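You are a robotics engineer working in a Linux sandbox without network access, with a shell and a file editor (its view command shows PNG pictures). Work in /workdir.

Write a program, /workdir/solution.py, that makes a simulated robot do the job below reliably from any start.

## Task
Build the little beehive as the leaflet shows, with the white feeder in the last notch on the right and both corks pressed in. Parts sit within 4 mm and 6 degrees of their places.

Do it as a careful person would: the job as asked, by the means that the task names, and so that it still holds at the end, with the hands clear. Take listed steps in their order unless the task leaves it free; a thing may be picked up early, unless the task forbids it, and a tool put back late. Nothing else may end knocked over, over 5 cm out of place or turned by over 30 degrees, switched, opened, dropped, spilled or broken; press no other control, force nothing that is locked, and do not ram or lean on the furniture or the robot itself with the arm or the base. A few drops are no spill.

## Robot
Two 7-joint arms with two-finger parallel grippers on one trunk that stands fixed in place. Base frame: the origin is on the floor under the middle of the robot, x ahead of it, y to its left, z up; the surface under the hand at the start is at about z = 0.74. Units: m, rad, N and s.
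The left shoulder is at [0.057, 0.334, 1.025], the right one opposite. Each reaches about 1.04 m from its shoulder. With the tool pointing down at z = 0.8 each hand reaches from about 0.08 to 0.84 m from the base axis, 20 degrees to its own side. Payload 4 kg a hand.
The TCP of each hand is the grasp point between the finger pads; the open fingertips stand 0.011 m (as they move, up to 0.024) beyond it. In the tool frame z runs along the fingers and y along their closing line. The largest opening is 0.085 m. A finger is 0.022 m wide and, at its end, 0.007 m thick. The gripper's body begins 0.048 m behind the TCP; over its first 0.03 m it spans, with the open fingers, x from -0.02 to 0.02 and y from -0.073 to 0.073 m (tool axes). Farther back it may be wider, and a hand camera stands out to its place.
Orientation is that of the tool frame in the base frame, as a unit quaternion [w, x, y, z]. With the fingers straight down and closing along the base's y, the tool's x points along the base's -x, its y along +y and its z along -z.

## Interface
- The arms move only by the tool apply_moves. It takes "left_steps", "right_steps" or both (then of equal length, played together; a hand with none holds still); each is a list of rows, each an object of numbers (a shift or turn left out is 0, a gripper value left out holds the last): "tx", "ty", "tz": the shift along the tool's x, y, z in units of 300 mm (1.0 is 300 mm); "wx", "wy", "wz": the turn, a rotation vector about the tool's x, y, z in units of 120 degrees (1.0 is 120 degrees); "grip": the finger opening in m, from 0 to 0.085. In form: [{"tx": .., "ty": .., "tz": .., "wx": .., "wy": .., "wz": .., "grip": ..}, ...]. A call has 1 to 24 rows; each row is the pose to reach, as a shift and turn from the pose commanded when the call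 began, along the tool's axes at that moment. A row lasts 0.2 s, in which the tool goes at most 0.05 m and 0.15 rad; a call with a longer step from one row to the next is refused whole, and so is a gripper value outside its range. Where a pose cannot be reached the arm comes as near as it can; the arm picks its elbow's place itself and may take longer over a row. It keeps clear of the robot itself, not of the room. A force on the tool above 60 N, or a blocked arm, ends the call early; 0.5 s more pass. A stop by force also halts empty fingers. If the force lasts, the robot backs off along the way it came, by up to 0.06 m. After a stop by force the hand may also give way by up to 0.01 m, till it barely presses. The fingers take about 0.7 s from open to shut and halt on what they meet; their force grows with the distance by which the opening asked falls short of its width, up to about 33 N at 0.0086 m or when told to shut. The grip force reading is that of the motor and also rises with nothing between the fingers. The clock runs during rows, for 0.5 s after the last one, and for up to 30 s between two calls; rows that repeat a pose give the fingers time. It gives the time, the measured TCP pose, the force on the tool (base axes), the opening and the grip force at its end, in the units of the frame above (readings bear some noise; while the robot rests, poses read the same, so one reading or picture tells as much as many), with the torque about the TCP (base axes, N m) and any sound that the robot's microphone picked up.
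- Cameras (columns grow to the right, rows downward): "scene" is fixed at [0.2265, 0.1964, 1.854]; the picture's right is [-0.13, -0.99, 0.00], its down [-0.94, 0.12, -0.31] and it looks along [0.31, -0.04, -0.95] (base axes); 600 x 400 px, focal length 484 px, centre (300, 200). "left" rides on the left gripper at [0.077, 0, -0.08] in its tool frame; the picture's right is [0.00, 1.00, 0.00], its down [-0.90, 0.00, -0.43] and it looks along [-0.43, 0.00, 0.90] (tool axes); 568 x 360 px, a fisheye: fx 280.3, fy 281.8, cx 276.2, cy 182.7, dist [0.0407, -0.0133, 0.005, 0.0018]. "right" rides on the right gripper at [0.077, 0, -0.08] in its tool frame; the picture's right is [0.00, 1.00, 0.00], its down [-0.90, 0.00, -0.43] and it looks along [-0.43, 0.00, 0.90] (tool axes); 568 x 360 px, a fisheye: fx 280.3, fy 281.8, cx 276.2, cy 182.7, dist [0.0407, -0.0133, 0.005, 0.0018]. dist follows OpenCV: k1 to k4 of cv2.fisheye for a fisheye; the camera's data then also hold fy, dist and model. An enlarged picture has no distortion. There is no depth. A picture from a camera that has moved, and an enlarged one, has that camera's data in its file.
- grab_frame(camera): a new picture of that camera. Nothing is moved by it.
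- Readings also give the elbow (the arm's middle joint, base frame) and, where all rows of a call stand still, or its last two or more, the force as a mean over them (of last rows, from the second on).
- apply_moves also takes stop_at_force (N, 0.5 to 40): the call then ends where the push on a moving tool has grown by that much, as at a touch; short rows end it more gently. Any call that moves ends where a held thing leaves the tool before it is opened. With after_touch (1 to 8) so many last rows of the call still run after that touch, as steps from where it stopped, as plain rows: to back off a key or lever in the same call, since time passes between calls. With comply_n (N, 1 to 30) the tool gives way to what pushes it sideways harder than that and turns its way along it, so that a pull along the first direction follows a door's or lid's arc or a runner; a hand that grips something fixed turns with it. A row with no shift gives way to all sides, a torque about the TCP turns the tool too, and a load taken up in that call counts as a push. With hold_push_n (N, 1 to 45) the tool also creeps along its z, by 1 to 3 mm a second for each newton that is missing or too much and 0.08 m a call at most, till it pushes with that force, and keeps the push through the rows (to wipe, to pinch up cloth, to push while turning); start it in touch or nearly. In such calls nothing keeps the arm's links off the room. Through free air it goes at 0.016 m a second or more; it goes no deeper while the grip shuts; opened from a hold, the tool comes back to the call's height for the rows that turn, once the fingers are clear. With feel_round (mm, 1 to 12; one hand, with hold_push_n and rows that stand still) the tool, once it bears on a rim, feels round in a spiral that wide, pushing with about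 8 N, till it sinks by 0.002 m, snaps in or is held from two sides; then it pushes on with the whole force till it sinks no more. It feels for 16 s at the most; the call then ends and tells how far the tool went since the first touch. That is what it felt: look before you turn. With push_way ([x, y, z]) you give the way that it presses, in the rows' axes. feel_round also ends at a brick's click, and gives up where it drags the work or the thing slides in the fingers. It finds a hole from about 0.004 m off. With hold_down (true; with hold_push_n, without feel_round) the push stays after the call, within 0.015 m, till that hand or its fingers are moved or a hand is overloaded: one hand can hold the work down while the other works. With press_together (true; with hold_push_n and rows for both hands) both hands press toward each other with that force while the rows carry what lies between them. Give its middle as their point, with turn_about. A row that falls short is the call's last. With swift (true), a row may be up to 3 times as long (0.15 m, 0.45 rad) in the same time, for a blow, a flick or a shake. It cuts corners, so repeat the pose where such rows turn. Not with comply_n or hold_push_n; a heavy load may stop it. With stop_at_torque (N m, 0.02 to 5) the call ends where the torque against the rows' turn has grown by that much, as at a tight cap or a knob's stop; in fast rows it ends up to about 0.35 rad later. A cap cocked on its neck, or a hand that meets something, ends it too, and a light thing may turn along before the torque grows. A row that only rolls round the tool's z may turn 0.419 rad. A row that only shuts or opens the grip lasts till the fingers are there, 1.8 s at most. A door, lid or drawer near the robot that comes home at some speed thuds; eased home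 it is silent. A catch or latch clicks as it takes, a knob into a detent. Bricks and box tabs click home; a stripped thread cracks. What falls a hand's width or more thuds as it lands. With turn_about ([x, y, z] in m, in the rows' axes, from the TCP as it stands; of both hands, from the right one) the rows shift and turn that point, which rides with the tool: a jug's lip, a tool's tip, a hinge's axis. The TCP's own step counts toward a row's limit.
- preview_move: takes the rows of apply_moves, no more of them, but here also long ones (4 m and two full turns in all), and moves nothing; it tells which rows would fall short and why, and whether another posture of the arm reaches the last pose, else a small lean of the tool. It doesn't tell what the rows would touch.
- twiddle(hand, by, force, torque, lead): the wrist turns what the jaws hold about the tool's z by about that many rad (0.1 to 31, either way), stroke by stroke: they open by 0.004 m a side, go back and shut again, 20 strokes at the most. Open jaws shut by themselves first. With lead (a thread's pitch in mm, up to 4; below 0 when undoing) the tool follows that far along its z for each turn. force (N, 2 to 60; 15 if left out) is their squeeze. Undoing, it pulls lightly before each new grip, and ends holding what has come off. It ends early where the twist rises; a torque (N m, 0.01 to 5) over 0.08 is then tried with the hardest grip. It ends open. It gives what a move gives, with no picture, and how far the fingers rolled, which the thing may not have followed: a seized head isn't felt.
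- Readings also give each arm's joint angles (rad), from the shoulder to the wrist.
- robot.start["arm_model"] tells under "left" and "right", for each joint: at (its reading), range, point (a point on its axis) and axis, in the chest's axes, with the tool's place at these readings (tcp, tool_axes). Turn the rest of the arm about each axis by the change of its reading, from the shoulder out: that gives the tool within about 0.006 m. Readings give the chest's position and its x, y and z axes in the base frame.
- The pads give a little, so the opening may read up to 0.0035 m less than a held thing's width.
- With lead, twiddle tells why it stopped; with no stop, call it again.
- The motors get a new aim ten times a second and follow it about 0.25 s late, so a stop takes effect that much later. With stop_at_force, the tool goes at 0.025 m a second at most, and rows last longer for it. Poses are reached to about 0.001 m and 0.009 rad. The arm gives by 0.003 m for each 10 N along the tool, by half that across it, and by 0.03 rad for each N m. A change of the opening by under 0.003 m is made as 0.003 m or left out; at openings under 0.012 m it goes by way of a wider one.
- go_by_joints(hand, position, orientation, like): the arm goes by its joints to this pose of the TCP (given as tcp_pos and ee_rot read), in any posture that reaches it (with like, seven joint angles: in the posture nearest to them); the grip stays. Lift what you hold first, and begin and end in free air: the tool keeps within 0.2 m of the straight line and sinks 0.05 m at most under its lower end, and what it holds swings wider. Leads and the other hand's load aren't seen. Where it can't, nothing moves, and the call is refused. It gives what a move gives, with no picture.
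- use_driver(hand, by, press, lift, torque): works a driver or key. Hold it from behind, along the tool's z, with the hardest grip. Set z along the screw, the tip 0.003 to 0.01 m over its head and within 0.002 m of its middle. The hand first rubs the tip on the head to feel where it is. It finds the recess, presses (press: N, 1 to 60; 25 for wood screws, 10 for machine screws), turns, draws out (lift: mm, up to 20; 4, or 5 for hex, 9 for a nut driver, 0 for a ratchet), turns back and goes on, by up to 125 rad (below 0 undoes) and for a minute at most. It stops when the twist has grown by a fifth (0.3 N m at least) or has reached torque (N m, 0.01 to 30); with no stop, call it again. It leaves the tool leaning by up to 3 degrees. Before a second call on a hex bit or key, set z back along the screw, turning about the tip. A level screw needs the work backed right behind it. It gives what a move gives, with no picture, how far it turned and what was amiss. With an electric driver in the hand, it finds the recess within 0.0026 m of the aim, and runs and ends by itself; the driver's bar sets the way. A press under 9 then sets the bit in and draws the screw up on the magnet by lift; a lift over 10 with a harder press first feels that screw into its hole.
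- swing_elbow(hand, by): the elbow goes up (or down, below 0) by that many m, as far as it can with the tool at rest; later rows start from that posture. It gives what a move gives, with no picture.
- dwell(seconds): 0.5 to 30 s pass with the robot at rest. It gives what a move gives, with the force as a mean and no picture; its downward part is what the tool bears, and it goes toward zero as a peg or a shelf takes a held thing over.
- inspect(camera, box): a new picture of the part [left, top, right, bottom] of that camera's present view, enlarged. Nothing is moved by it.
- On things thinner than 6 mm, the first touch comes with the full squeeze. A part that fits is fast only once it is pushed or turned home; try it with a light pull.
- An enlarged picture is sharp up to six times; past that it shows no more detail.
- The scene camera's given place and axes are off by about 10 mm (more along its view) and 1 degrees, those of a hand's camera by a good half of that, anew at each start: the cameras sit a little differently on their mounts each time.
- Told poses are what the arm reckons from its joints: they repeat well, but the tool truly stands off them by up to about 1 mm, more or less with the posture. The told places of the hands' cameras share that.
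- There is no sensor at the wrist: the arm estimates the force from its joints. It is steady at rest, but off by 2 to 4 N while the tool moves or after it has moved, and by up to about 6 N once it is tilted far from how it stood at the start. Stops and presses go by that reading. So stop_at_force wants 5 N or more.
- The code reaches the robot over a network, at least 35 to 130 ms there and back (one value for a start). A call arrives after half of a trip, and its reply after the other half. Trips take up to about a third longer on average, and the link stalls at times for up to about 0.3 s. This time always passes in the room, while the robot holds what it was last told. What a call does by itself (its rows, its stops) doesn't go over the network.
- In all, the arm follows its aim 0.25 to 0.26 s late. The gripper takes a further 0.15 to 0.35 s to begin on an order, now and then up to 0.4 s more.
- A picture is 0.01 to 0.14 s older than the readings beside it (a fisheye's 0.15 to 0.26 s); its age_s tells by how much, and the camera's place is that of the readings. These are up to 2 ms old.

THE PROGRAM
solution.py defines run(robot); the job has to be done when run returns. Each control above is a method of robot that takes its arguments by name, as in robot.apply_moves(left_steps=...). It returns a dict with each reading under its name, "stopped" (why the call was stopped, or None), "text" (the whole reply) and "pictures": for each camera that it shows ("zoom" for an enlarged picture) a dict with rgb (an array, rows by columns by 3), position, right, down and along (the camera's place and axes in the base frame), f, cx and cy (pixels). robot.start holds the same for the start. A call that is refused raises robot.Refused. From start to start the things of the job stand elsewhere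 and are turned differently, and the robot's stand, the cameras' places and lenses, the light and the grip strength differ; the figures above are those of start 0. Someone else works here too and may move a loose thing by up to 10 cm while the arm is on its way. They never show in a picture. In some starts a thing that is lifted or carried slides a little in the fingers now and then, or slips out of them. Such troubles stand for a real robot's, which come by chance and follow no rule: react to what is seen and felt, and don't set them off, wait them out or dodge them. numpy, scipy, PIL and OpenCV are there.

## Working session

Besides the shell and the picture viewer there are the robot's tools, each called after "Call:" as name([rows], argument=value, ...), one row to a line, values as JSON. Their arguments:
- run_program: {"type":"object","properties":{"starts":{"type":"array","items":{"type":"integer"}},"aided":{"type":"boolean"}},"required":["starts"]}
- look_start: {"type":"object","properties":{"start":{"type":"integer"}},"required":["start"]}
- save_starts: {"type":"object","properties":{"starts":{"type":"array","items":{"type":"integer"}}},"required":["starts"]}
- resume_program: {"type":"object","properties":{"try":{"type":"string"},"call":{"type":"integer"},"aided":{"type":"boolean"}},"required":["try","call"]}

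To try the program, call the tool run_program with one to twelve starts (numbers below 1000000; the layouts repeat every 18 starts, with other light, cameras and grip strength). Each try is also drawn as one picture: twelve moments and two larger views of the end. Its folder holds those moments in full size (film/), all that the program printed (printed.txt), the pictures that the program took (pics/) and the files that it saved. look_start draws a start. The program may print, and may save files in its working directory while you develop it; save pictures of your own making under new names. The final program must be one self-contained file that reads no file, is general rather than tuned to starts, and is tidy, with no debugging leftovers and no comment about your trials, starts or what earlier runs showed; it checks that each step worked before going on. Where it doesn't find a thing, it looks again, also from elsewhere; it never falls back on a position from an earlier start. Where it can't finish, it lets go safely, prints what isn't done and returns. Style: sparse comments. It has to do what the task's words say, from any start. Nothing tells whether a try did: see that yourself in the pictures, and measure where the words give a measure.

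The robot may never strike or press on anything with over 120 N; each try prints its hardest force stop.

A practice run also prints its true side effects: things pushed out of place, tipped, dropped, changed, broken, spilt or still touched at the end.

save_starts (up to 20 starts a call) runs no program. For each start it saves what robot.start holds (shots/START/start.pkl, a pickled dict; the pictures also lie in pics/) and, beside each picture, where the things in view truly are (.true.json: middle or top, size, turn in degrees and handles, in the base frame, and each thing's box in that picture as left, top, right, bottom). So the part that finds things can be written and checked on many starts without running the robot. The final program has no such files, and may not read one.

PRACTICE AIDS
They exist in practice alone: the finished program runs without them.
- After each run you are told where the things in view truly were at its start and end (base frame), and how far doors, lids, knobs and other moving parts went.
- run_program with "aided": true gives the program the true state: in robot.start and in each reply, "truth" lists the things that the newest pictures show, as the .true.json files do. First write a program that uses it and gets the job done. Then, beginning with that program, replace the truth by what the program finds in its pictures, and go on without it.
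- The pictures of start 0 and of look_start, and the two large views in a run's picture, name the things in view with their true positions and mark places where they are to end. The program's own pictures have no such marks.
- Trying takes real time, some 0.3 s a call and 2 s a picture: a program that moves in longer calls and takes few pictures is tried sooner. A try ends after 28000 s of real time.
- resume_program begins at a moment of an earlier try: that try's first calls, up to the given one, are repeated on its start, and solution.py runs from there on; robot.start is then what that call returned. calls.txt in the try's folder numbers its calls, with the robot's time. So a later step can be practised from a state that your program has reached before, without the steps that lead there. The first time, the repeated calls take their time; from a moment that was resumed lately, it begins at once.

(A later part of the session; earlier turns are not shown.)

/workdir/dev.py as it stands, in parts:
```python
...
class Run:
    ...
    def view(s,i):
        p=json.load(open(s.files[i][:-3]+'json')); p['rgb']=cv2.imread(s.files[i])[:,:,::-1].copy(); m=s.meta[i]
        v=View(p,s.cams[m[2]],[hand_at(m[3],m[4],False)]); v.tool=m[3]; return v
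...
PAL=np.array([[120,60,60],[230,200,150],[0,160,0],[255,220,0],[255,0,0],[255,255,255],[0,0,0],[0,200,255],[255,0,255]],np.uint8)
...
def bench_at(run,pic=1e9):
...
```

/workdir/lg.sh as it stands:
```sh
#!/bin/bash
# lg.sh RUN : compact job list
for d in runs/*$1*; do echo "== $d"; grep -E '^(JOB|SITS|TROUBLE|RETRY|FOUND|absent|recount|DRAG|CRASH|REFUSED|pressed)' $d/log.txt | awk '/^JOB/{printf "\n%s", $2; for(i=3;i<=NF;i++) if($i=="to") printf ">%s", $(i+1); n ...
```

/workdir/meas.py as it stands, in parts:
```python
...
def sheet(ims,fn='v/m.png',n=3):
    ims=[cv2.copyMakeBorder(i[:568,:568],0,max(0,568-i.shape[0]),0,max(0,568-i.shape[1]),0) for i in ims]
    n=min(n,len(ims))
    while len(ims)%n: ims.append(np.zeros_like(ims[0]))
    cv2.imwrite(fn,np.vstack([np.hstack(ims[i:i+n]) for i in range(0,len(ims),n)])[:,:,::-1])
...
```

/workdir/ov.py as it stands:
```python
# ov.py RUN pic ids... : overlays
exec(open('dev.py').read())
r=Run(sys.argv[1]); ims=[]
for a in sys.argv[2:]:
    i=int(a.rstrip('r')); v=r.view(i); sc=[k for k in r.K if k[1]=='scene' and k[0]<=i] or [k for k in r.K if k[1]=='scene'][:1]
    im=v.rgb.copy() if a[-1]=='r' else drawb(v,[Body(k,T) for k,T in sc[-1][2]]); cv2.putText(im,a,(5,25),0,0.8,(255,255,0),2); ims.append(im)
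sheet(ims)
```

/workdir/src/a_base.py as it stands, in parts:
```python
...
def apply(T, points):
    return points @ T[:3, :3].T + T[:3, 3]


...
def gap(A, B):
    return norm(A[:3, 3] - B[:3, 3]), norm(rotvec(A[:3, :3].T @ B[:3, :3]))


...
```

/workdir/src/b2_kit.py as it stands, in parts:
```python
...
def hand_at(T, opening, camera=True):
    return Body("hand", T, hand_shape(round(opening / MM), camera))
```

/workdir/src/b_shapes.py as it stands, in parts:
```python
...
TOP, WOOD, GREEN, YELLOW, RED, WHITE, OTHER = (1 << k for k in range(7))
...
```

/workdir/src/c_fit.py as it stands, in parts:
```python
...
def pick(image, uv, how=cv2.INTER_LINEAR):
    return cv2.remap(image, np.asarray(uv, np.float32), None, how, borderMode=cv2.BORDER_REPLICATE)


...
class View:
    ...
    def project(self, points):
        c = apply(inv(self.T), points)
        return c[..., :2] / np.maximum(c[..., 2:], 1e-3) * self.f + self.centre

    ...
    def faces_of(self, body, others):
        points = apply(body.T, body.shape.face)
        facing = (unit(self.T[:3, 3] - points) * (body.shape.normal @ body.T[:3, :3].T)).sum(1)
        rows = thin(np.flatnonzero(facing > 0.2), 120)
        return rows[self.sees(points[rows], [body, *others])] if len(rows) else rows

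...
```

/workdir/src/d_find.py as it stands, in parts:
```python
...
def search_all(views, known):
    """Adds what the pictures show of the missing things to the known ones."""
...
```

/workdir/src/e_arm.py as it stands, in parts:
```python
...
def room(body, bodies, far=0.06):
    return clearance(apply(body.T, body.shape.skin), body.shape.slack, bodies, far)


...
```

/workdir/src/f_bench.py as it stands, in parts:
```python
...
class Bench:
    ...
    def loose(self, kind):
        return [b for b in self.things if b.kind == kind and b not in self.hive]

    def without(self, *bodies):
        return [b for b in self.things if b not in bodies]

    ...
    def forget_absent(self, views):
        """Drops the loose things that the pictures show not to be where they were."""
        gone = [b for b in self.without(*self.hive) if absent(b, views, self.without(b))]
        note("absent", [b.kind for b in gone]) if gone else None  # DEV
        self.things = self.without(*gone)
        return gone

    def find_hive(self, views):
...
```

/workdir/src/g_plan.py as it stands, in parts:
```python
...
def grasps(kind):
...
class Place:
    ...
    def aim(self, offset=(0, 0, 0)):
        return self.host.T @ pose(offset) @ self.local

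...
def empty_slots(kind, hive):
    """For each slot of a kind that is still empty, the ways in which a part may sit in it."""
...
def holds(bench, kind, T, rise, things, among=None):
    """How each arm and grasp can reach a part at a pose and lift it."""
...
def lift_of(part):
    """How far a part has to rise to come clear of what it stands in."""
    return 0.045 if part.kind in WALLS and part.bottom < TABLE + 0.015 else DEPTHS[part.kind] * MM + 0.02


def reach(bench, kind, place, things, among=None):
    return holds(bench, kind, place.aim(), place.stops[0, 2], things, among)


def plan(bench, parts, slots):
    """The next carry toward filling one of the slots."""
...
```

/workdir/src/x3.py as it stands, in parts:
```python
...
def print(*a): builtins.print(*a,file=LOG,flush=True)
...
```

Call:
run_program(starts=[2,7,8,14], aided=true)

```text
start 2: the program ran to its end; ended at 1899 s after 988 calls; force stops 0; side effects: none; picture: runs/014_start2/film.png
truly, at the start (base frame, m): hive floor middle [0.502, 0.05, 0.753], turned -90.0 degrees; floor screen middle [0.342, 0.116, 0.748], turned -88.0 degrees; corner post middle [0.642, 0.25, 0.807], turned 161.0 degrees; corner post middle [0.482, 0.515, 0.807], turned -80.0 degrees; corner post middle [0.657, 0.457, 0.807], turned 169.0 degrees; corner post middle [0.653, 0.363, 0.807], turned 42.0 degrees; hive front middle [0.359, 0.312, 0.796], turned -80.0 degrees; hive back middle [0.51, 0.337, 0.796], turned -80.0 degrees; hive side middle [0.412, 0.321, 0.796], turned -80.0 degrees; hive side middle [0.461, 0.329, 0.796], turned -80.0 degrees; entrance gate middle [0.73, 0.047, 0.743], turned 144.0 degrees; comb frame middle [0.352, -0.129, 0.804], turned -92.0 degrees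; comb frame middle [0.35, -0.169, 0.804], turned -92.0 degrees; comb frame middle [0.348, -0.209, 0.804], turned -92.0 degrees; comb frame middle [0.347, -0.249, 0.804], turned -92.0 degrees; comb frame middle [0.345, -0.289, 0.804], turned -92.0 degrees
truly, at the end (base frame, m): hive floor middle [0.502, 0.05, 0.753], turned -90.0 degrees; floor screen middle [0.52, 0.05, 0.768], turned -90.0 degrees; corner post middle [0.588, 0.147, 0.819], turned -180.0 degrees; corner post middle [0.452, 0.147, 0.819], turned -90.0 degrees; corner post middle [0.588, -0.047, 0.819], turned 89.0 degrees; corner post middle [0.452, -0.047, 0.819], turned 0.0 degrees; hive front middle [0.445, 0.051, 0.816], turned -90.0 degrees; hive back middle [0.591, 0.051, 0.816], turned -90.0 degrees; hive side middle [0.52, 0.15, 0.816], turned 180.0 degrees; hive side middle [0.519, -0.05, 0.816], turned -180.0 degrees; entrance gate middle [0.433, 0.05, 0.8], turned -90.0 degrees; comb frame middle [0.521, 0.121, 0.834], turned -90.0 degrees; comb frame middle [0.52, 0.093, 0.834], turned -90.0 degrees; comb frame middle [0.521, 0.065, 0.834], turned -90.0 degrees; comb frame middle [0.347, -0.249, 0.804], turned -92.0 degrees; comb frame middle [0.345, -0.289, 0.804], turned -92.0 degrees
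Stopped: too many tries with the frame. Not set in: 2 x frame, 1 x feeder, 1 x roof, 2 x cork.

start 7: the program ran to its end; ended at 850 s after 523 calls; force stops 0; side effects: none; picture: runs/014_start7/film.png
truly, at the start (base frame, m): hive floor middle [0.564, 0.079, 0.753], turned -91.0 degrees; floor screen middle [0.378, 0.097, 0.748], turned -177.0 degrees; corner post middle [0.484, 0.545, 0.807], turned -59.0 degrees; corner post middle [0.587, 0.6, 0.807], turned -95.0 degrees; corner post middle [0.725, 0.224, 0.807], turned 87.0 degrees; corner post middle [0.708, 0.01, 0.807], turned 74.0 degrees; hive front middle [0.389, 0.363, 0.796], turned -99.0 degrees; hive back middle [0.541, 0.341, 0.796], turned -99.0 degrees; hive side middle [0.442, 0.355, 0.796], turned -99.0 degrees; hive side middle [0.491, 0.348, 0.796], turned -99.0 degrees; entrance gate middle [0.763, 0.465, 0.743], turned -18.0 degrees; comb frame middle [0.409, -0.111, 0.804], turned -93.0 degrees; comb frame middle [0.408, -0.151, 0.804], turned -93.0 degrees; comb frame middle [0.406, -0.191, 0.804], turned -93.0 degrees; comb frame middle [0.404, -0.231, 0.804], turned -93.0 degrees; comb frame middle [0.402, -0.271, 0.804], turned -93.0 degrees
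truly, at the end (base frame, m): hive floor middle [0.564, 0.079, 0.753], turned -91.0 degrees; floor screen middle [0.582, 0.079, 0.768], turned 90.0 degrees; corner post middle [0.515, 0.177, 0.819], turned -91.0 degrees; corner post middle [0.651, 0.175, 0.819], turned 179.0 degrees; corner post middle [0.513, -0.017, 0.819], turned 0.0 degrees; corner post middle [0.649, -0.019, 0.819], turned 89.0 degrees; hive front middle [0.507, 0.08, 0.816], turned -91.0 degrees; hive back middle [0.653, 0.078, 0.816], turned -90.0 degrees; hive side middle [0.583, 0.179, 0.816], turned 179.0 degrees; hive side middle [0.581, -0.021, 0.816], turned 179.0 degrees; entrance gate middle [0.495, 0.081, 0.8], turned -91.0 degrees; comb frame middle [0.583, 0.149, 0.834], turned -91.0 degrees; comb frame middle [0.583, 0.121, 0.834], turned -91.0 degrees; comb frame middle [0.582, 0.093, 0.834], turned -91.0 degrees; comb frame middle [0.404, -0.231, 0.804], turned -93.0 degrees; comb frame middle [0.402, -0.271, 0.804], turned -93.0 degrees
Stopped: no way was found to take the frame. Not set in: 2 x frame, 1 x feeder, 1 x roof, 2 x cork.

start 8: the program ran to its end; ended at 1003 s after 625 calls; force stops 0; side effects: none; picture: runs/014_start8/film.png
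truly, at the start (base frame, m): hive floor middle [0.552, 0.0, 0.753], turned -90.0 degrees; floor screen middle [0.368, -0.034, 0.748], turned -67.0 degrees; corner post middle [0.695, 0.305, 0.807], turned -1.0 degrees; corner post middle [0.441, 0.159, 0.807], turned 94.0 degrees; corner post middle [0.496, 0.454, 0.807], turned 43.0 degrees; corner post middle [0.697, 0.444, 0.807], turned 63.0 degrees; hive front middle [0.376, 0.259, 0.796], turned -88.0 degrees; hive back middle [0.529, 0.265, 0.796], turned -88.0 degrees; hive side middle [0.43, 0.261, 0.796], turned -88.0 degrees; hive side middle [0.48, 0.263, 0.796], turned -88.0 degrees; entrance gate middle [0.407, 0.415, 0.743], turned 120.0 degrees; comb frame middle [0.408, -0.218, 0.804], turned -86.0 degrees; comb frame middle [0.411, -0.258, 0.804], turned -86.0 degrees; comb frame middle [0.414, -0.298, 0.804], turned -86.0 degrees; comb frame middle [0.417, -0.338, 0.804], turned -86.0 degrees; comb frame middle [0.421, -0.378, 0.804], turned -86.0 degrees
truly, at the end (base frame, m): hive floor middle [0.552, 0.0, 0.753], turned -90.0 degrees; floor screen middle [0.57, 0.0, 0.768], turned -90.0 degrees; corner post middle [0.502, -0.097, 0.819], turned 0.0 degrees; corner post middle [0.638, -0.097, 0.819], turned 91.0 degrees; corner post middle [0.502, 0.097, 0.819], turned -90.0 degrees; corner post middle [0.638, 0.097, 0.819], turned -180.0 degrees; hive front middle [0.496, 0.001, 0.816], turned -90.0 degrees; hive back middle [0.641, 0.001, 0.816], turned -90.0 degrees; hive side middle [0.57, -0.1, 0.816], turned 180.0 degrees; hive side middle [0.569, 0.1, 0.816], turned -180.0 degrees; entrance gate middle [0.483, 0.0, 0.8], turned -90.0 degrees; comb frame middle [0.57, 0.07,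 0.834], turned -90.0 degrees; comb frame middle [0.411, -0.258, 0.804], turned -86.0 degrees; comb frame middle [0.414, -0.298, 0.804], turned -86.0 degrees; comb frame middle [0.417, -0.338, 0.804], turned -86.0 degrees; comb frame middle [0.421, -0.378, 0.804], turned -86.0 degrees
Stopped: no way was found to take the frame. Not set in: 4 x frame, 1 x feeder, 1 x roof, 2 x cork.

start 14: the program ran to its end; ended at 1913 s after 1034 calls; force stops 0; side effects: none; picture: runs/014_start14/film.png
truly, at the start (base frame, m): hive floor middle [0.547, 0.111, 0.753], turned 16.0 degrees; floor screen middle [0.33, 0.147, 0.748], turned 4.0 degrees; corner post middle [0.52, 0.577, 0.807], turned -124.0 degrees; corner post middle [0.495, 0.303, 0.803], turned 177.0 degrees; corner post middle [0.676, 0.445, 0.807], turned 134.0 degrees; corner post middle [0.642, 0.377, 0.807], turned -79.0 degrees; hive front middle [0.312, 0.388, 0.796], turned -91.0 degrees; hive back middle [0.461, 0.386, 0.796], turned -91.0 degrees; hive side middle [0.365, 0.387, 0.796], turned -91.0 degrees; hive side middle [0.415, 0.387, 0.796], turned -91.0 degrees; entrance gate middle [0.659, 0.571, 0.743], turned 20.0 degrees; comb frame middle [0.362, -0.082, 0.804], turned -91.0 degrees; comb frame middle [0.361, -0.122, 0.804], turned -91.0 degrees; comb frame middle [0.36, -0.162, 0.804], turned -91.0 degrees; comb frame middle [0.36, -0.202, 0.804], turned -91.0 degrees; comb frame middle [0.359, -0.242, 0.804], turned -91.0 degrees
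truly, at the end (base frame, m): hive floor middle [0.547, 0.111, 0.753], turned 16.0 degrees; floor screen middle [0.542, 0.128, 0.768], turned 16.0 degrees; corner post middle [0.617, 0.22, 0.819], turned -164.0 degrees; corner post middle [0.468, 0.036, 0.819], turned 16.0 degrees; corner post middle [0.654, 0.089, 0.819], turned 107.0 degrees; corner post middle [0.43, 0.167, 0.819], turned -74.0 degrees; hive front middle [0.563, 0.056, 0.816], turned 16.0 degrees; hive back middle [0.523, 0.196, 0.816], turned -164.0 degrees; hive side middle [0.446, 0.1, 0.816], turned -74.0 degrees; hive side middle [0.639, 0.155, 0.816], turned -74.0 degrees; entrance gate middle [0.567, 0.044, 0.8], turned 16.0 degrees; comb frame middle [0.475, 0.108, 0.834], turned 16.0 degrees; comb frame middle [0.503, 0.116, 0.834], turned 16.0 degrees; comb frame middle [0.53, 0.123, 0.834], turned 16.0 degrees; comb frame middle [0.36, -0.202, 0.804], turned -91.0 degrees; comb frame middle [0.359, -0.242, 0.804], turned -91.0 degrees
Stopped: too many tries with the frame. Not set in: 2 x frame, 1 x feeder, 1 x roof, 2 x cork.
```

```bash
cd /workdir; ./lg.sh 014_ | cut -c1-1100; grep -n -E "^JOB frame" -A8 runs/014_start8/log.txt | tail -22 | cut -c1-170
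```

```text
== runs/014_start14
 | FOUND stand 0.00 back 0.65 [];screen ok(0.9,0.1);post | RETRY post 0.01464096422197414 ok(0.6,0.4);post ok(0.5,0.3);post ok(1.0,0.4);post | REFUSED [ 0.728  0.584  0.     0.938 -0.004  1.624 -0.448] ok(0.9,0.2);side ok(1.4,0.2);side ok(1.8,0.0);back | RETRY back 0.01701174688496665 | RETRY back 0.015441807842739852 | RETRY back 0.007263825796072543 ok(0.3,0.3);front ok(0.6,0.3);gate>strip;gate>front ok(0.9,0.3);frame ok(0.1,0.2);frame | absent ['feeder'] | recount [];frame | absent ['feeder'] | recount [];frame | absent ['feeder'] | recount [];frame | absent ['feeder'] | recount [];frame ok(1.8,0.2);frame ok(2.6,0.3);frame | absent ['feeder'] | recount [];frame | absent ['feeder'] | recount [];frame | absent ['feeder'] | recount [];frame | absent ['feeder'] | recount [];frame | absent ['feeder'] | recount [];frame | absent ['feeder'] | recount [];frame | absent ['feeder'] | recount [];frame | absent ['feeder'] | recount [];frame | absent ['feeder'] | recount [];frame | absent ['feeder'] | recount [];frame | absent ['feeder'] | recount [];frame | absent ['feeder'] | recount [];fram
== runs/014_start2
 | FOUND stand 0.00 [];screen ok(0.9,0.2);post ok(1.2,0.4);post ok(0.7,0.2);post ok(0.8,0.4);post ok(0.5,0.4);side ok(0.9,0.3);side ok(0.9,0.0);back ok(0.7,0.2);front ok(1.1,0.2);gate>table;gate>rack;gate>front ok(1.1,0.3);frame ok(1.1,0.2);frame | RETRY frame 0.0026200792017539998 ok(1.1,0.2);frame ok(1.1,0.3);frame | absent ['feeder'] | recount [];frame | absent ['feeder'] | recount [];frame | absent ['feeder'] | recount [];frame | absent ['feeder'] | recount [];frame | absent ['feeder'] | recount [];frame | absent ['feeder'] | recount [];frame | absent ['feeder'] | recount [];frame | absent ['feeder'] | recount [];frame | absent ['feeder']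 | recount [];frame | absent ['feeder'] | recount [];frame | absent ['feeder'] | recount [];frame | absent ['feeder'] | recount [];frame | absent ['feeder'] | recount [];frame | absent ['feeder'] | recount [];frame | absent ['feeder'] | recount [];frame | absent ['feeder'] | recount [];frame | absent ['feeder'] | recount [];frame | absent ['feeder'] | recount [];frame | absent ['feeder'] | recount [];frame | absent ['feeder'] | recount [];frame |
== runs/014_start7
 | FOUND stand 0.00 [];screen ok(0.8,0.2);post ok(1.3,0.2);post ok(0.4,0.5);post ok(2.0,0.7);post ok(0.8,0.2);side ok(1.1,0.2);side ok(1.3,0.2);back ok(0.6,0.4);front ok(0.5,0.3);gate>rack;gate>front ok(1.2,0.4);frame ok(0.9,0.2);frame ok(0.9,0.2);frame ok(1.0,0.2);frame | absent ['feeder'] | recount []
== runs/014_start8
 | FOUND stand 0.00 [];screen | TROUBLE the screen is not where it was | recount [];screen ok(0.6,1.2);post ok(0.6,0.4);post ok(2.1,0.6);post ok(1.4,0.4);post | RETRY post 0.0032456150756106084 | RETRY post 0.00350446908281532 | RETRY post 0.0035763135466441165 | RETRY post 0.004383302125370192 | RETRY post 0.017102120611130478 | RETRY post 0.004771631207236449 | RETRY post 0.004931823604810259 | RETRY post 0.018982649775240445 | TROUBLE the post does not go in | recount [];post ok(1.8,0.5);side ok(0.8,0.6);side ok(2.5,0.2);back ok(1.9,0.4);front ok(1.1,0.7);gate>rack;gate>front ok(1.2,0.4);frame ok(0.9,0.5);frame | absent ['feeder'] | recount []
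899:JOB frame [ 0.408 -0.221  0.802] to floor left 2.2 0.011800000000000001 [0. 1.]
900-   #577 916s/1076 r move [452.   -0.1 961.7] F [ 0.4 -1.  -0.7] o 0.0851
901-   #578 918s/1077 r jgo [ 510.3 -314.4 1013.4] F [ 0.5  0.  -1.9] o 0.0851 q [ 0.09  0.3  -0.02  1.62  0.13  1.13  2.03]
902-   #579 921s/1078 r jgo [ 373.2 -552.1 1057.3] F [-0.2 -0.2 -0.7] o 0.0851 q [-0.54  0.15  0.04  1.67  0.05  1.28  1.83]
903-   #580 923s/1079 r jgo [ 159.5 -625.8 1095.3] F [-0.4 -0.4 -0.5] o 0.0851 q [-0.98 -0.01  0.27  1.71  0.    1.44  1.6 ]
904-   #581 927s/1081 l jgo [ 448.7  536.5 1083.5] F [-0.1  2.5  2.8] o 0.0848 q [-0.43  0.3   0.06  1.37  0.01  1.46  0.7 ]
905-   #582 930s/1082 l jgo [ 597.4  184.7 1033.9] F [ 1.1 -0.5  1.1] o 0.0848 q [ 0.29  0.61  0.03  1.04  0.01  1.49 -0.19]
906-   #583 933s/1084 l jgo [ 407.8 -220.2  951. ] F [-0.7 -0.6  0.8] o 0.0848 q [ 1.02  0.92  0.04  0.71 -0.03  1.5  -1.07]
907-   #584 pic 192
--
947:JOB frame [ 0.412 -0.259  0.804] to floor right 4.0 0.011800000000000001 [0. 1.]
948-   #611 977s/1124 l jgo [ 476.6  501.  1062.8] F [-1.  -0.1  2. ] o 0.0851 q [-0.39  0.34  0.01  1.39 -0.    1.41 -0.45]
949-   #612 980s/1125 l jgo [ 159.7  625.7 1096.1] F [0.1 0.1 0.5] o 0.0851 q [-1.12 -0.    0.13  1.7   0.    1.44 -0.46]
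950-   #613 983s/1127 r jgo [ 358.2 -501.5 1024.1] F [-1.1 -0.4  0.4] o 0.0851 q [-0.42  0.12  0.1   1.81  0.01  1.22  0.73]
951-   #614 986s/1128 r jgo [ 411.5 -258.9  953.2] F [ 0.  -1.  -0.3] o 0.0851 q [ 0.15  0.23 -0.05  1.92  0.02  1.   -0.14]
952-   #615 pic 200
953-spot frame 0.84 [-0.2  0.   0.1] [ 0. -0. -0.]
954-absent ['feeder']
955-   #616 989s/1131 r jgo [ 344.2 -143.2 1098.7] F [-0.8 -0.3 -0.4] o 0.0851 q [ 0.59 -0.18  0.01  1.91  0.    1.06 -0.  ]
```

```bash
cd /workdir; sed -n 955,990p runs/014_start8/log.txt | cut -c1-150; timeout 100 python3 ov.py 014_start8 200r 200 203r; cat > t19.py <<'EOF'
exec(open('dev.py').read())
r,b=bench_at('014_start8',200); v=r.view(200); f=b.loose('feeder')[0]
rows=v.faces_of(f,b.without(f)); P=apply(f.T,f.shape.face[rows]); print(len(rows), pick(v.labels,v.project(P[None]),cv2.INTER_NEAREST), pick(v.smooth,v.project(P[None]))[0][::4].round())
lab=np.zeros_like(v.rgb)
for k in range(7): lab[v.labels==1<<k]=PAL[k]
lab[v.labels==WOOD|WHITE]=PAL[7]
sheet([v.rgb,lab])
EOF
timeout 100 python3 t19.py
```

```text
   #616 989s/1131 r jgo [ 344.2 -143.2 1098.7] F [-0.8 -0.3 -0.4] o 0.0851 q [ 0.59 -0.18  0.01  1.91  0.    1.06 -0.  ]
   #617 pic 201
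   #618 991s/1133 r jgo [ 468.3 -248.7 1098.5] F [-0.1 -0.5  0.2] o 0.0851 q [ 0.28  0.    0.1   1.75 -0.01  1.04  0.01]
   #619 pic 202
   #620 993s/1135 r jgo [ 337.6 -390.4 1098.4] F [ 1.1 -0.2  0.5] o 0.0851 q [-0.21 -0.33  0.01  2.01  0.    1.11  0.  ]
   #621 pic 203
   #622 995s/1138 r move [ 348.1 -268.  1098.6] F [ 0.1 -1.4 -0.3] o 0.0851
   #623 pic 204
search feeder [0.79]
recount []
   #624 1000s/1144 r jgo [ 323.9 -480.  1097.3] F [ 0.5 -0.4 -1.7] o 0.0851 q [-0.61 -0.15 -0.06  1.84 -0.03  1.27  0.1 ]
   #625 1003s/1145 r jgo [ 159.5 -626.4 1095. ] F [ 0.2  0.  -0.7] o 0.0851 q [-1.09  0.    0.16  1.7  -0.    1.44  0.11]
50 [[ 2 32  2  2  2 32 32 32 34 32  2 32  2 32  2 32 32  2 32  2  2  2  2 34 32  2 32  2  2  2 32  2  2  2  2  2 34 32  2  2  2  2 32 32  2 32  2 32 32 32]] [[184. 159. 132.]
 [147. 130. 114.]
 [244. 245. 242.]
 [113.  94.  74.]
 [ 78.  73.  67.]
 [ 73.  65.  52.]
 [208. 198. 189.]
 [123. 102.  83.]
 [ 62.  50.  41.]
 [244. 246. 246.]
 [104.  92.  79.]
 [ 88.  73.  62.]
 [235. 231. 225.]]
```

View /workdir/v/m.png

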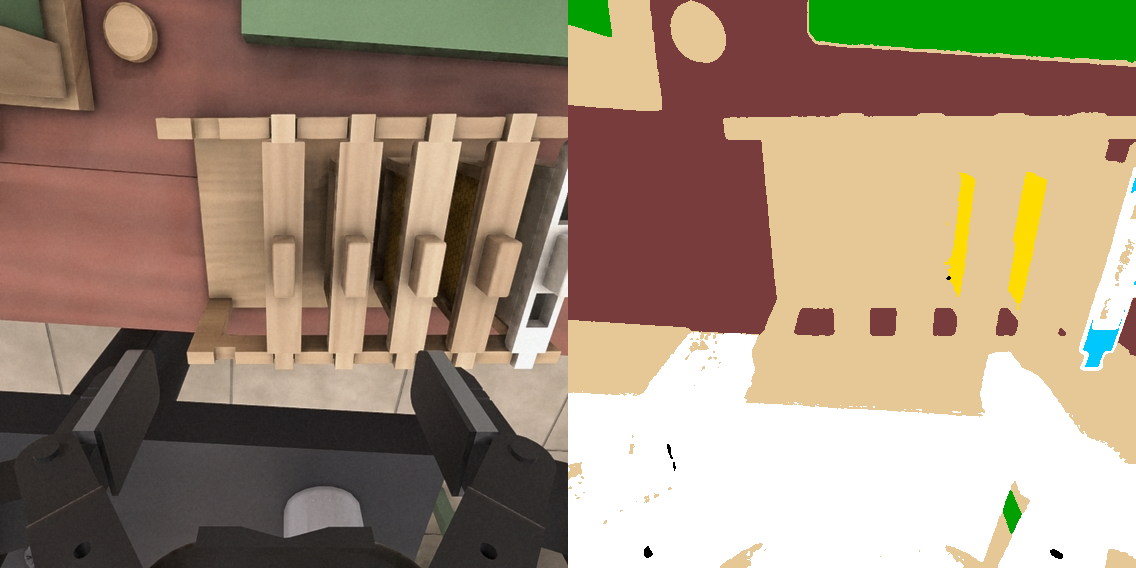

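```bash
cd /workdir; cat > t19.py <<'EOF'
exec(open('dev.py').read())
r,b=bench_at('014_start8',200); 
print([x.kind for x in b.hive])
def rep():
    sl=empty_slots('frame',b.hive)[:1]
    print([len(holds(b,'frame',p.T,lift_of(p),b.without(p))) for p in b.loose('frame')],[len(reach(b,'frame',p,b.things)) for p in sl[0]])
    for p in sl[0][:1]:
        for g in grasps('frame'):
            tool=p.aim()@g.T; print(round(tool[2,2],2),[round(room(hand_at(tool,g.width+s),b.things)*1000,1) for s in(0,.004)],end='; ')
rep()
EOF
timeout 100 python3 t19.py
```

```text
['floor', 'screen', 'post', 'post', 'post', 'post', 'side', 'side', 'back', 'front', 'gate', 'frame']
[7, 4, 5, 6] [14, 14]
-0.87 [3.1, 1.1]; -0.87 [3.1, 1.1]; -0.97 [3.1, 1.1]; -0.97 [3.1, 1.1]; -1.0 [3.1, 1.1]; -1.0 [3.1, 1.1]; -0.97 [3.1, 1.1]; -0.97 [3.1, 1.1]; -0.86 [3.1, 1.1]; -0.86 [3.1, 1.1]; 
```

```bash
cd /workdir; awk '/^JOB post/{n++} n==4' runs/014_start8/log.txt | cut -c1-150 | grep -v ' pic ' | sed -n 8,75p
```

```text
   #196 371s/370 l move stop_at_f=7.0 [696.1 443.3 881.6] F [ 0.2 -0.5  0.8] o 0.0541
   #197 373s/371 l move stop_at_f=7.0 [696.4 443.4 870. ] F [-1.1  0.5  1.7] o 0.0541
   #198 374s/372 l grip 0.000 [696.3 443.4 870.3] F [-1.3  0.5  1.9] o 0.03
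   #199 376s/373 l move stop_at_f=12 [696.5 443.  905. ] F [0.  0.1 0. ] o 0.03
   #200 379s/376 l move [ 667.3  438.  1065.2] F [-0.3 -1.   0.8] o 0.03
   #201 387s/384 l jgo [ 640.8   97.6 1079.2] F [ 1.5 -1.   0.7] o 0.03 q [ 0.38  0.91  0.01  0.31 -0.02  1.93 -0.38]
   #202 388s/385 l move [641.6  97.8 921. ] F [ 0.  -0.5  1.5] o 0.03
   host 0.7 [-0.9 -0.2 -0.4] [0.  0.  0.1]
   held 0.83 [-1.6  1.1 -1.2] [0.2 0.  0. ] off [ 0.6  1.6 38.9] [ 0.1 -0.2 -0.2]
   #204 390s/388 l move stop_at_f=7.0 [641.7  95.8 904.7] F [-0.4 -0.8 -0.3] o 0.03
   host 0.69 [ 0.   0.2 -0.2] [0.  0.  0.1]
   held 0.81 [ 0.9 -0.   0.4] [-0.  -0.5 -0. ] off [ 1.1 -0.3 23.2] [ 0.2 -0.4 -0.3]
   #206 392s/391 l move stop_at_f=7.0 [641.7  97.1 897.8] F [-0.4 -1.2  1.1] o 0.03
   host 0.74 [-0.7  0.1 -1.1] [0. 0. 0.]
   held 0.8 [-0.  -0.4  0.2] [-0.1 -0.  -0. ] off [ 1.1 -0.2 17.7] [-0.2 -0.1  0.2]
   #208 393s/393 l move stop_at_f=7.0 [640.6  97.  896.8] F [ 0.6 -1.1  0.9] o 0.03
   host 0.73 [ 0.2  0.2 -0.2] [0.  0.1 0. ]
   held 0.79 [0.6 0.1 0. ] [ 0.  -0.1  0. ] off [ 0.4 -0.5 16.9] [-0.2 -0.3  0.2]
   #210 394s/396 l move stop_at_f=7.0 [640.7  97.2 896.6] F [-1.1 -0.6  1.1] o 0.03
   host 0.72 [-0.1 -0.2 -0. ] [-0.   0.1 -0. ]
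   held 0.83 [-0.4 -0.3  0.2] [-0.   0.2 -0. ] off [-0.4  0.4 16.9] [0.1 0.2 0.1]
   #212 395s/398 l move stop_at_f=7.0 [640.9  97.2 896.7] F [-1.1 -0.6  1.1] o 0.03
   host 0.72 [-0.2 -0.1 -0.3] [-0.  0.  0.]
   held 0.83 [-0.4 -0.1  0.1] [-0.   0.2 -0. ] off [-0.2  0.4 17.5] [0.1 0.2 0.1]
   #214 400s/404 l move stop_at_f=7.0 [641.2  96.6 882.3] F [ 0.2 -1.5  1.7] o 0.03 STOP stopped in row 14 (left hand): the force on the tool changed
   #215 401s/407 l move stop_at_f=12.0 [641.9  97.1 882.5] F [-1.4 -0.5  8.6] o 0.03
RETRY post 0.0032456150756106084
   #216 403s/409 l move stop_at_f=15 [640.5  97.1 911.1] F [-1.1 -1.4 -0.1] o 0.03
   host 0.72 [-0.  -0.1 -0.3] [ 0.   0.1 -0. ]
   held 0.85 [ 0.9  0.1 -0.5] [-0.1 -0.6 -0. ] off [ 0.   0.  31.6] [-0.2 -0.3 -0.3]
   #218 405s/412 l move stop_at_f=7.0 [641.2  97.2 901.6] F [ 0.  -1.4  1.1] o 0.03
   host 0.71 [0.2 0.  0.1] [-0.   0.1 -0.1]
   held 0.85 [-0.2 -0.   0.4] [-0.  0. -0.] off [-0.5  0.5 22.5] [-0.  -0.   0.1]
   #220 406s/414 l move stop_at_f=7.0 [641.9  96.5 895.3] F [-0.3 -0.5  0.6] o 0.03
   host 0.74 [-0.3 -0.1 -0.3] [-0.  0.  0.]
   held 0.85 [ 0.3 -0.   0.1] [-0.  -0.1 -0. ] off [ 0.5 -0.1 16.5] [ 0.  -0.1  0.2]
   #222 410s/419 l move stop_at_f=7.0 [642.3  96.6 882.3] F [ 0.3 -0.2  0.4] o 0.03 STOP stopped in row 14 (left hand): the force on the tool changed
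   #223 412s/422 l move stop_at_f=12.0 [642.3  96.6 882.3] F [-0.8  0.1 10.4] o 0.03
RETRY post 0.00350446908281532
   #224 414s/424 l move stop_at_f=15 [641.3  96.8 910.4] F [ 0.  -0.4  1.5] o 0.03
   host 0.74 [ 0.2 -0.1 -0.1] [-0.   0.1  0.1]
   held 0.86 [ 0.8 -0.3 -0.8] [ 0.  -0.2 -0. ] off [-0.2  0.  31. ] [ 0.  -0.  -0.4]
   #226 415s/426 l move stop_at_f=7.0 [641.4  98.2 901.4] F [-0.5 -0.4  0.4] o 0.03
   host 0.74 [-0.1  0.1  0.2] [-0.   0.1 -0. ]
   held 0.83 [-0.   0.2  0.5] [ 0.  -0.1 -0. ] off [-0.3  1.5 22.3] [ 0.1 -0.1  0.1]
   #228 417s/429 l move stop_at_f=7.0 [642.   97.7 895.4] F [0.5 0.7 1.7] o 0.03
   host 0.74 [-0.1  0.1 -0.2] [ 0.  0. -0.]
   held 0.81 [-0.3  0.4  0.1] [0.  0.1 0. ] off [ 0.3  1.2 16.6] [ 0.1 -0.2  0.2]
   #230 421s/434 l move stop_at_f=7.0 [642.4  97.4 882.4] F [-0.1 -1.1  3.3] o 0.03 STOP stopped in row 13 (left hand): the force on the tool changed
   #231 422s/436 l move stop_at_f=12.0 [642.4  97.7 882.4] F [-2.3 -0.9 13. ] o 0.03
RETRY post 0.0035763135466441165
   #232 424s/438 l move stop_at_f=15 [642.   98.3 909.9] F [-0.1 -0.8  0.2] o 0.03
   host 0.73 [ 0.1 -0.1  0. ] [0.  0.1 0. ]
   held 0.86 [ 0.3 -0.4  0.1] [-0.1 -0.  -0.1] off [ 0.1  0.9 31.2] [-0.3 -0.   0.1]
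   #234 426s/440 l move stop_at_f=7.0 [643.9  96.5 901.1] F [-0.2 -1.2  2.5] o 0.03
   host 0.75 [-0.1  0.4 -0.1] [-0.   0.   0.1]
   held 0.79 [-0.3  0.4 -0.2] [0.  0.1 0. ] off [ 1.8 -0.9 22.3] [-0.2  0.   0.1]
   #236 427s/443 l move stop_at_f=7.0 [643.5  96.8 895.8] F [ 1.3 -1.3  2.3] o 0.03
   host 0.74 [-0.  -0.2 -0.3] [-0.  0. -0.]
   held 0.81 [ 0.3 -0.2 -0.1] [-0. -0. -0.] off [ 1.7 -0.6 17.1] [-0.2 -0.   0.1]
   #238 428s/445 l move stop_at_f=7.0 [643.   97.3 895.6] F [ 1.1 -1.9  1.7] o 0.03
   host 0.74 [-0.  -0.1 -0.3] [-0.  0. -0.]
   held 0.84 [ 0.2 -0.2  0.1] [-0. -0. -0.] off [ 1.4 -0.2 17.4] [-0.3 -0.1  0.1]
   #240 432s/450 l move stop_at_f=7.0 [643.1  96.9 882.6] F [-0.6 -1.5  0.3] o 0.03 STOP stopped in row 14 (left hand): the force on the tool changed
   #241 434s/453 l move stop_at_f=12.0 [643.   96.5 882.6] F [-0.5 -0.8  1.1] o 0.03 STOP stopped in row 6 (left hand): the force on the tool changed 
RETRY post 0.004383302125370192
   #242 436s/455 l move stop_at_f=15 [642.5  97.1 916.1] F [ 0.6 -0.4  0. ] o 0.03
   host 0.75 [ 0.1 -0.2  0.4] [-0.   0.1  0. ]
```

```bash
cd /workdir; cat >> t19.py <<'EOF'
print()
V=[r.view(i) for i in range(201,205)]; b.things.remove(b.loose('feeder')[0]); old={x:x.T for x in b.things}
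b.forget_absent(V); b.find_hive(V); print([(x.kind,np.round(gap(x.T,old[x]),3)) for x in b.hive[:1]]); search_all(V,b.things)
print([(x.kind,round(gap(x.T,old[x])[0]*1000,1),round(gap(x.T,old[x])[1],2)) for x in old]); rep()
EOF
timeout 100 python3 t19.py | tail -4;  awk '/^JOB screen/{n++} n==1' runs/014_start8/log.txt | cut -c1-150 | head -30; grep JOB runs/014_start8/log.txt | head -2
```

```text
search feeder [0.79]
[('frame', 0.0, 0.0), ('floor', 1.1, 0.01), ('roof', 0.0, 0.0), ('stand', 0.0, 0.0), ('frame', 2.0, 0.01), ('frame', 0.0, 0.0), ('frame', 0.0, 0.0), ('frame', 0.0, 0.0), ('front', 1.0, 0.01), ('back', 1.4, 0.01), ('side', 2.0, 0.01), ('side', 0.6, 0.01), ('strip', 0.0, 0.0), ('gate', 1.0, 0.01), ('post', 1.0, 0.01), ('post', 1.9, 0.01), ('post', 0.5, 0.01), ('post', 2.1, 0.01), ('cork', 0.0, 0.0), ('cork', 0.0, 0.0), ('rack', 0.0, 0.0), ('screen', 1.1, 0.01)]
[7, 4, 5, 6] [12, 12]
-0.87 [3.1, 1.1]; -0.87 [3.1, 1.1]; -0.97 [3.1, 1.1]; -0.97 [3.1, 1.1]; -1.0 [3.1, 1.1]; -1.0 [3.1, 1.1]; -0.96 [3.1, 1.1]; -0.96 [3.1, 1.1]; -0.86 [3.1, 1.1]; -0.86 [3.1, 1.1]; JOB screen [ 0.368 -0.035  0.749] to floor left 1.7 0.011 [0. 0.]
   #49 135s/140 r jgo [ 469.3 -472.1 1045.4] F [ 0.8 -0.3 -0.8] o 0.0851 q [-0.28  0.22  0.08  1.62 -0.02  1.18 -1.83]
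   #50 138s/142 r jgo [ 159.5 -625.9 1095.3] F [0.4 0.8 1.1] o 0.0851 q [-1.05 -0.    0.2   1.7  -0.    1.44 -1.59]
   #51 142s/144 l jgo [ 456.4  404.6 1025.1] F [-0.5 -1.   1.9] o 0.0851 q [-0.09  0.25  0.11  1.64 -0.    1.25 -0.64]
   #52 145s/146 l jgo [368.8 -33.9 931.3] F [ 0.7 -0.4  2.2] o 0.0851 q [ 0.85  0.5  -0.02  1.58  0.    1.06  0.3 ]
   #53 146s/147 l move [369.1 -34.1 861.7] F [ 0.7 -1.8  1.7] o 0.0851
   #54 pic 22
spot screen 0.9 [-1.   0.5 -0.1] [ 0.  -0.1  0.1]
   #55 148s/150 l grip 0.035 [369.1 -34.1 861.7] F [ 0.9 -1.9  1.8] o 0.0353
   #56 151s/152 l move stop_at_f=7.0 [367.1 -33.4 811.6] F [-0.3 -0.2  2.3] o 0.0353
   #57 pic 23
spot screen 0.3 [6.3 2.6 0.4] [ 4.2 -8.7  0.4]
TROUBLE the screen is not where it was
   #58 152s/154 l grip 0.035 [367.2 -33.6 812. ] F [-0.2 -0.1  2.3] o 0.0353
   #59 154s/155 l grip 0.085 [367.3 -33.5 812. ] F [-0.3 -0.1  2.3] o 0.0851
   #60 155s/156 l move [367.5 -33.5 922.6] F [-0.3 -2.1  0.3] o 0.0851
   #61 157s/158 l jgo [ 190.9    7.6 1099.1] F [ 0.6 -1.1  2. ] o 0.0851 q [ 1.15 -0.16 -0.03  1.89 -0.    1.06  0.01]
   #62 pic 24
   #63 160s/161 l jgo [ 302.6  134.5 1098.8] F [-0.2 -2.1  1.9] o 0.0851 q [ 0.66 -0.26 -0.01  1.96 -0.01  1.08  0.02]
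   #64 pic 25
   #65 162s/164 l jgo [ 433.2   14.5 1097.8] F [0.  0.5 1.4] o 0.0851 q [ 0.67  0.17 -0.03  1.56  0.    1.06 -0.  ]
   #66 pic 26
   #67 164s/167 l jgo [ 315.6 -135.1 1097.7] F [ 1.4 -1.   2.4] o 0.0851 q [ 1.05  0.27 -0.02  1.43  0.01  1.09 -0.  ]
   #68 pic 27
   #69 166s/170 l move [ 319.4    1.9 1098.8] F [ 2.2 -1.4  1.2] o 0.0851
   #70 pic 28
search screen [0.84]
recount []
JOB screen [ 0.368 -0.035  0.749] to floor left 1.7 0.011 [0. 0.]
JOB screen [ 0.413 -0.11   0.75 ] to floor left 1.6 0.011 [0. 0.]
```

```bash
cd /workdir; awk '/^JOB back/{n++} /^JOB front/{n++} n==1' runs/014_start14/log.txt | cut -c1-130 | grep -v -E ' pic |host' | sed -n 12,75p
```

```text
   #291 517s/540 l move [ 465.5  385.  1001.8] F [-0.6 -0.7 -2.3] o 0.0118
   #292 520s/542 l jgo [ 522.1  193.5 1045.3] F [ 0.4  1.5 -1.4] o 0.0118 q [ 0.28  0.42 -0.02  1.32  0.01  1.4  -0.58]
   #293 521s/543 l move [ 522.   194.6 1010.7] F [-1.1  2.2 -1.9] o 0.0118
   held 0.28 [ 1.2  0.4 -0.5] [ 0.2 -0.8 -0.1] off [  1.5   0.2 143.7] [ 0.3 -0.7  0.2]
   #295 523s/546 l move stop_at_f=7.0 [521.8 194.8 995.5] F [-2.3  2.1 -2.9] o 0.0118
   held 0.28 [ 0.2 -0.1  0.1] [ 0. -0. -0.] off [ -0.   -1.2 127.6] [-0.2  0.2 -0.4]
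   #297 524s/549 l move stop_at_f=7.0 [521.1 195.3 996.5] F [-1.  -0.1 -1.5] o 0.0118
   held 0.27 [0.2 0.1 0.1] [-0.   0.1  0. ] off [ -0.6  -0.4 128.9] [-0.1  0.2  0.2]
   #299 526s/552 l move stop_at_f=7.0 [521.3 195.  990.3] F [-0.6  2.7 -0.1] o 0.0118
   held 0.29 [ 0.1  0.1 -0.1] [ 0. -0.  0.] off [ -0.5  -0.4 122.3] [-0.1  0.2  0.2]
   #301 529s/557 l move stop_at_f=7.0 [521.3 195.1 980. ] F [0.4 0.7 0.2] o 0.0118
   held 0.27 [-0.  0.  0.] [ 0.  -0.1  0. ] off [  0.1  -0.1 113. ] [ 0.  -0.1 -0.1]
   #303 531s/562 l move stop_at_f=7.0 [521.4 195.1 952.4] F [-0.4  1.1 -0.8] o 0.0118
   held 0.28 [0.2 0.  0. ] [-0.  0. -0.] off [ 0.2 -0.  85.5] [ 0.1 -0.2 -0.1]
   #305 533s/566 l move stop_at_f=7.0 [521.5 195.1 924.8] F [-2.4  0.3 -3.4] o 0.0118
   held 0.27 [-0. -0.  0.] [ 0. -0. -0.] off [ 0.4  0.1 58.3] [ 0.1 -0.3 -0.1]
   #307 536s/571 l move stop_at_f=7.0 [522.3 194.9 898.2] F [ 1.2  2.4 -1.6] o 0.0118
   held 0.39 [-0.2  0.  -0.1] [ 0. -0.  0.] off [ 0.6 -0.4 31.3] [-0.1 -0.   0.1]
   #309 538s/575 l move stop_at_f=7.0 [521.2 194.9 884. ] F [0.1 1.7 1.4] o 0.0118 STOP stopped in row 6 (left hand): the force on
   #310 539s/576 l move stop_at_f=12.0 [521.3 194.7 883.9] F [0.1 1.9 0.1] o 0.0118 STOP stopped in row 3 (left hand): the force o
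RETRY back 0.01701174688496665
   #311 545s/582 l move stop_at_f=15 [ 521.   194.9 1001.3] F [-1.2  1.5 -2.6] o 0.0118
   #312 546s/583 l move stop_at_f=15 [ 522.1  194.6 1010.2] F [-0.7  0.4  0.1] o 0.0118
   held 0.32 [-0.6 -0.  -1.5] [-0.1  0.3  0. ] off [ -0.4  -0.8 141.8] [-0.1  0.4 -0.1]
   #314 548s/586 l move stop_at_f=7.0 [521.9 194.9 997. ] F [ 0.3 -0.4 -0.5] o 0.0118
   held 0.29 [ 0.1 -0.1  0. ] [-0.   0.1 -0. ] off [  0.    0.  128.3] [ 0.1  0.1 -0.2]
   #316 549s/589 l move stop_at_f=7.0 [521.8 194.8 991.8] F [-0.8 -1.1 -0.5] o 0.0118
   held 0.32 [ 0.2  0.  -0. ] [-0.   0.1 -0. ] off [ -0.   -0.3 123. ] [ 0.1  0.2 -0.2]
   #318 552s/594 l move stop_at_f=7.0 [521.3 195.1 980.4] F [-0.6  2.2 -0.5] o 0.0118
   held 0.3 [-0.2 -0.1 -0. ] [ 0. -0. -0.] off [ -0.3  -0.3 111.6] [ 0.   0.1 -0.3]
   #320 554s/598 l move stop_at_f=7.0 [521.  195.6 954.3] F [-1.8  1.7  0.7] o 0.0118
   held 0.33 [-0.  -0.  -0.1] [ 0. -0. -0.] off [-0.2  0.3 85.6] [ 0.1 -0.2  0.2]
   #322 557s/603 l move stop_at_f=7.0 [521.2 195.4 926.5] F [-0.9  0.4  0.4] o 0.0118
   held 0.32 [-0.2 -0.   0. ] [ 0. -0.  0.] off [-0.   0.1 58. ] [ 0.4 -0.1  0.1]
   #324 559s/608 l move stop_at_f=7.0 [521.4 195.6 900.4] F [-0.7  1.9 -1.4] o 0.0118
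   held 0.41 [-0.1 -0.1 -0.2] [-0.   0.1 -0. ] off [-0.3  0.  32.1] [ 0.3 -0.1  0.2]
   #326 561s/612 l move stop_at_f=7.0 [522.5 196.1 883.8] F [0.3 1.7 0.5] o 0.0118 STOP stopped in row 6 (left hand): the force on
   #327 563s/614 l move stop_at_f=12.0 [522.  195.7 883.7] F [-1.4  0.5  1.4] o 0.0118 STOP stopped in row 3 (left hand): the forc
RETRY back 0.015441807842739852
   #328 568s/622 l move stop_at_f=15 [ 522.5  196.2 1002.6] F [ 0.1 -0.4 -1.7] o 0.0118
   #329 569s/623 l move stop_at_f=15 [ 522.3  196.5 1012. ] F [-0.2  0.7  0.9] o 0.0118
   held 0.34 [-0.9 -0.9 -5.9] [-0.6  2.  -0. ] off [ -0.2  -0.2 137.8] [-0.8  1.8  0.2]
   #331 571s/627 l move stop_at_f=7.0 [ 519.6  196.1 1003.2] F [-0.2  1.9 -1.6] o 0.0118
   held 0.41 [-0.4 -0.1 -0.2] [-0.1  0.2  0. ] off [ -1.    0.9 128.5] [-0.   0.8 -0.1]
   #333 572s/631 l move stop_at_f=7.0 [519.4 195.9 997.7] F [-0.8  1.4  0. ] o 0.0118
   held 0.42 [-0.3 -0.1 -0.3] [-0.   0.2  0. ] off [ -0.8   0.9 122.6] [-0.   0.4 -0. ]
   #335 574s/635 l move stop_at_f=7.0 [519.4 195.8 997.6] F [-0.9  1.4 -0.1] o 0.0118
   held 0.45 [-0.3 -0.1 -0.2] [-0.1  0.2  0. ] off [ -1.1   0.7 122.3] [-0.1  0.6 -0. ]
   #337 575s/638 l move stop_at_f=7.0 [519.4 195.6 998.2] F [-1.3  1.  -0.4] o 0.0118
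   held 0.45 [-0.3 -0.1 -0.2] [-0.   0.2  0. ] off [ -0.6   1.2 122.9] [0.1 0.2 0. ]
   #339 577s/643 l move stop_at_f=7.0 [519.4 195.7 998.2] F [-1.3  1.1 -0.5] o 0.0118
   held 0.44 [-0.3 -0.1 -0.2] [-0.   0.1  0. ] off [ -0.8   1.3 122.7] [0.1 0.3 0. ]
   #341 579s/649 l move stop_at_f=7.0 [519.2 195.  987.4] F [ 0.5  1.5 -1.3] o 0.0118
   held 0.48 [-0.3 -0.1 -0.2] [-0.1  0.2  0. ] off [ -1.2  -0.3 111.1] [-0.1 -0.   0.3]
   #343 582s/655 l move stop_at_f=7.0 [520.2 195.1 961.4] F [-1.1  2.9 -1.2] o 0.0118
   held 0.45 [-0.3 -0.  -0.1] [-0.   0.1  0. ] off [ 0.2 -0.5 85.2] [-0.2  0.1 -0.4]
   #345 584s/661 l move stop_at_f=7.0 [519.3 195.5 934.2] F [-1.1  0.7 -0.6] o 0.0118
   held 0.42 [-0.   0.1 -0.1] [-0.   0.1  0. ] off [-0.3  0.3 58. ] [ 0.2  0.  -0.3]
   #347 586s/667 l move stop_at_f=7.0 [519.2 196.1 907.7] F [-1.4  2.1  0. ] o 0.0118
   held 0.53 [-0.   0.  -0.1] [-0.   0.1  0. ] off [-1.   0.5 31.3] [-0.   0.2 -0.2]
   #349 589s/673 l move stop_at_f=7.0 [521.3 196.6 883.6] F [-1.2  0.7  5.3] o 0.0118
   held 0.46 [-0.3 -0.2 -0.3] [-0.   0.1 -0. ] off [1.5 0.8 7.3] [-0.   0.3 -0.2]
   #351 591s/679 l move stop_at_f=7.0 [521.3 196.8 883.6] F [-1.6  1.4  1.6] o 0.0118 STOP stopped in row 5 (left hand): the force
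   #352 593s/682 l move stop_at_f=12.0 [520.3 196.2 883.5] F [ 0.2  0.2 -0.8] o 0.0118 STOP stopped in row 7 (left hand): the forc
```

```bash
cd /workdir; cat >> t19.py <<'EOF'
sl=empty_slots('frame',b.hive)[:1]; j=plan(b,b.loose('frame'),sl); print(); print(j and j.cost)
G=grasps('frame')
for p in b.loose('frame'): print(p.middle,[(a.name[0],G.index(g),round(h.cost,1),round(h.opening,4)) for (a,g),h in holds(b,'frame',p.T,lift_of(p),b.without(p)).items()])
for p in sl[0]: print([(a.name[0],G.index(g),round(h.cost,1)) for (a,g),h in reach(b,'frame',p,b.things).items()])
print(b.loose('feeder')[0].T)
EOF
timeout 100 python3 t19.py | tail -11; grep -n -A3 '#293' runs/014_start14/log.txt | cut -c1-100
```

```text
3.943013675778785
[ 0.41 -0.26  0.8 ] [('l', 6, 1.0, 0.0278), ('l', 7, 1.0, 0.0278), ('r', 0, 1.2, 0.0278), ('r', 2, 0.9, 0.0278), ('r', 4, 0.9, 0.0278), ('r', 6, 1.1, 0.0278), ('r', 7, 1.3, 0.0278)]
[ 0.41 -0.3   0.8 ] [('r', 0, 1.4, 0.0278), ('r', 2, 1.1, 0.0278), ('r', 4, 1.1, 0.0278), ('r', 6, 1.3, 0.0278)]
[ 0.42 -0.34  0.8 ] [('r', 0, 1.4, 0.0278), ('r', 2, 1.1, 0.0278), ('r', 4, 1.1, 0.0278), ('r', 6, 1.3, 0.0278), ('r', 7, 1.9, 0.0278)]
[ 0.42 -0.38  0.8 ] [('r', 0, 1.2, 0.0278), ('r', 2, 0.9, 0.0278), ('r', 4, 0.9, 0.0278), ('r', 5, 1.3, 0.0278), ('r', 6, 1.1, 0.0278), ('r', 7, 1.1, 0.0278)]
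[('l', 4, 3.0), ('l', 5, 3.0), ('l', 6, 3.0), ('l', 7, 3.0), ('l', 8, 3.2), ('l', 9, 3.2), ('r', 4, 3.0), ('r', 5, 3.0), ('r', 6, 3.0), ('r', 7, 3.0), ('r', 8, 3.2), ('r', 9, 3.2)]
[('l', 0, 3.2), ('l', 1, 3.2), ('l', 2, 3.0), ('l', 3, 3.0), ('l', 4, 3.0), ('l', 5, 3.0), ('r', 0, 3.2), ('r', 1, 3.2), ('r', 2, 3.0), ('r', 3, 3.0), ('r', 4, 3.0), ('r', 5, 3.0)]
[[ 0.07  1.   -0.    0.42]
 [-1.    0.07  0.   -0.42]
 [ 0.    0.    1.    0.84]
 [ 0.    0.    0.    1.  ]]
438:   #293 521s/543 l move [ 522.   194.6 1010.7] F [-1.1  2.2 -1.9] o 0.0118
439-   #294 pic 93
440-   host 0.78 [-0.  -0.   0.3] [-0.1 -0.1  0. ]
441-   held 0.28 [ 1.2  0.4 -0.5] [ 0.2 -0.8 -0.1] off [  1.5   0.2 143.7] [ 0.3 -0.7  0.2]
```

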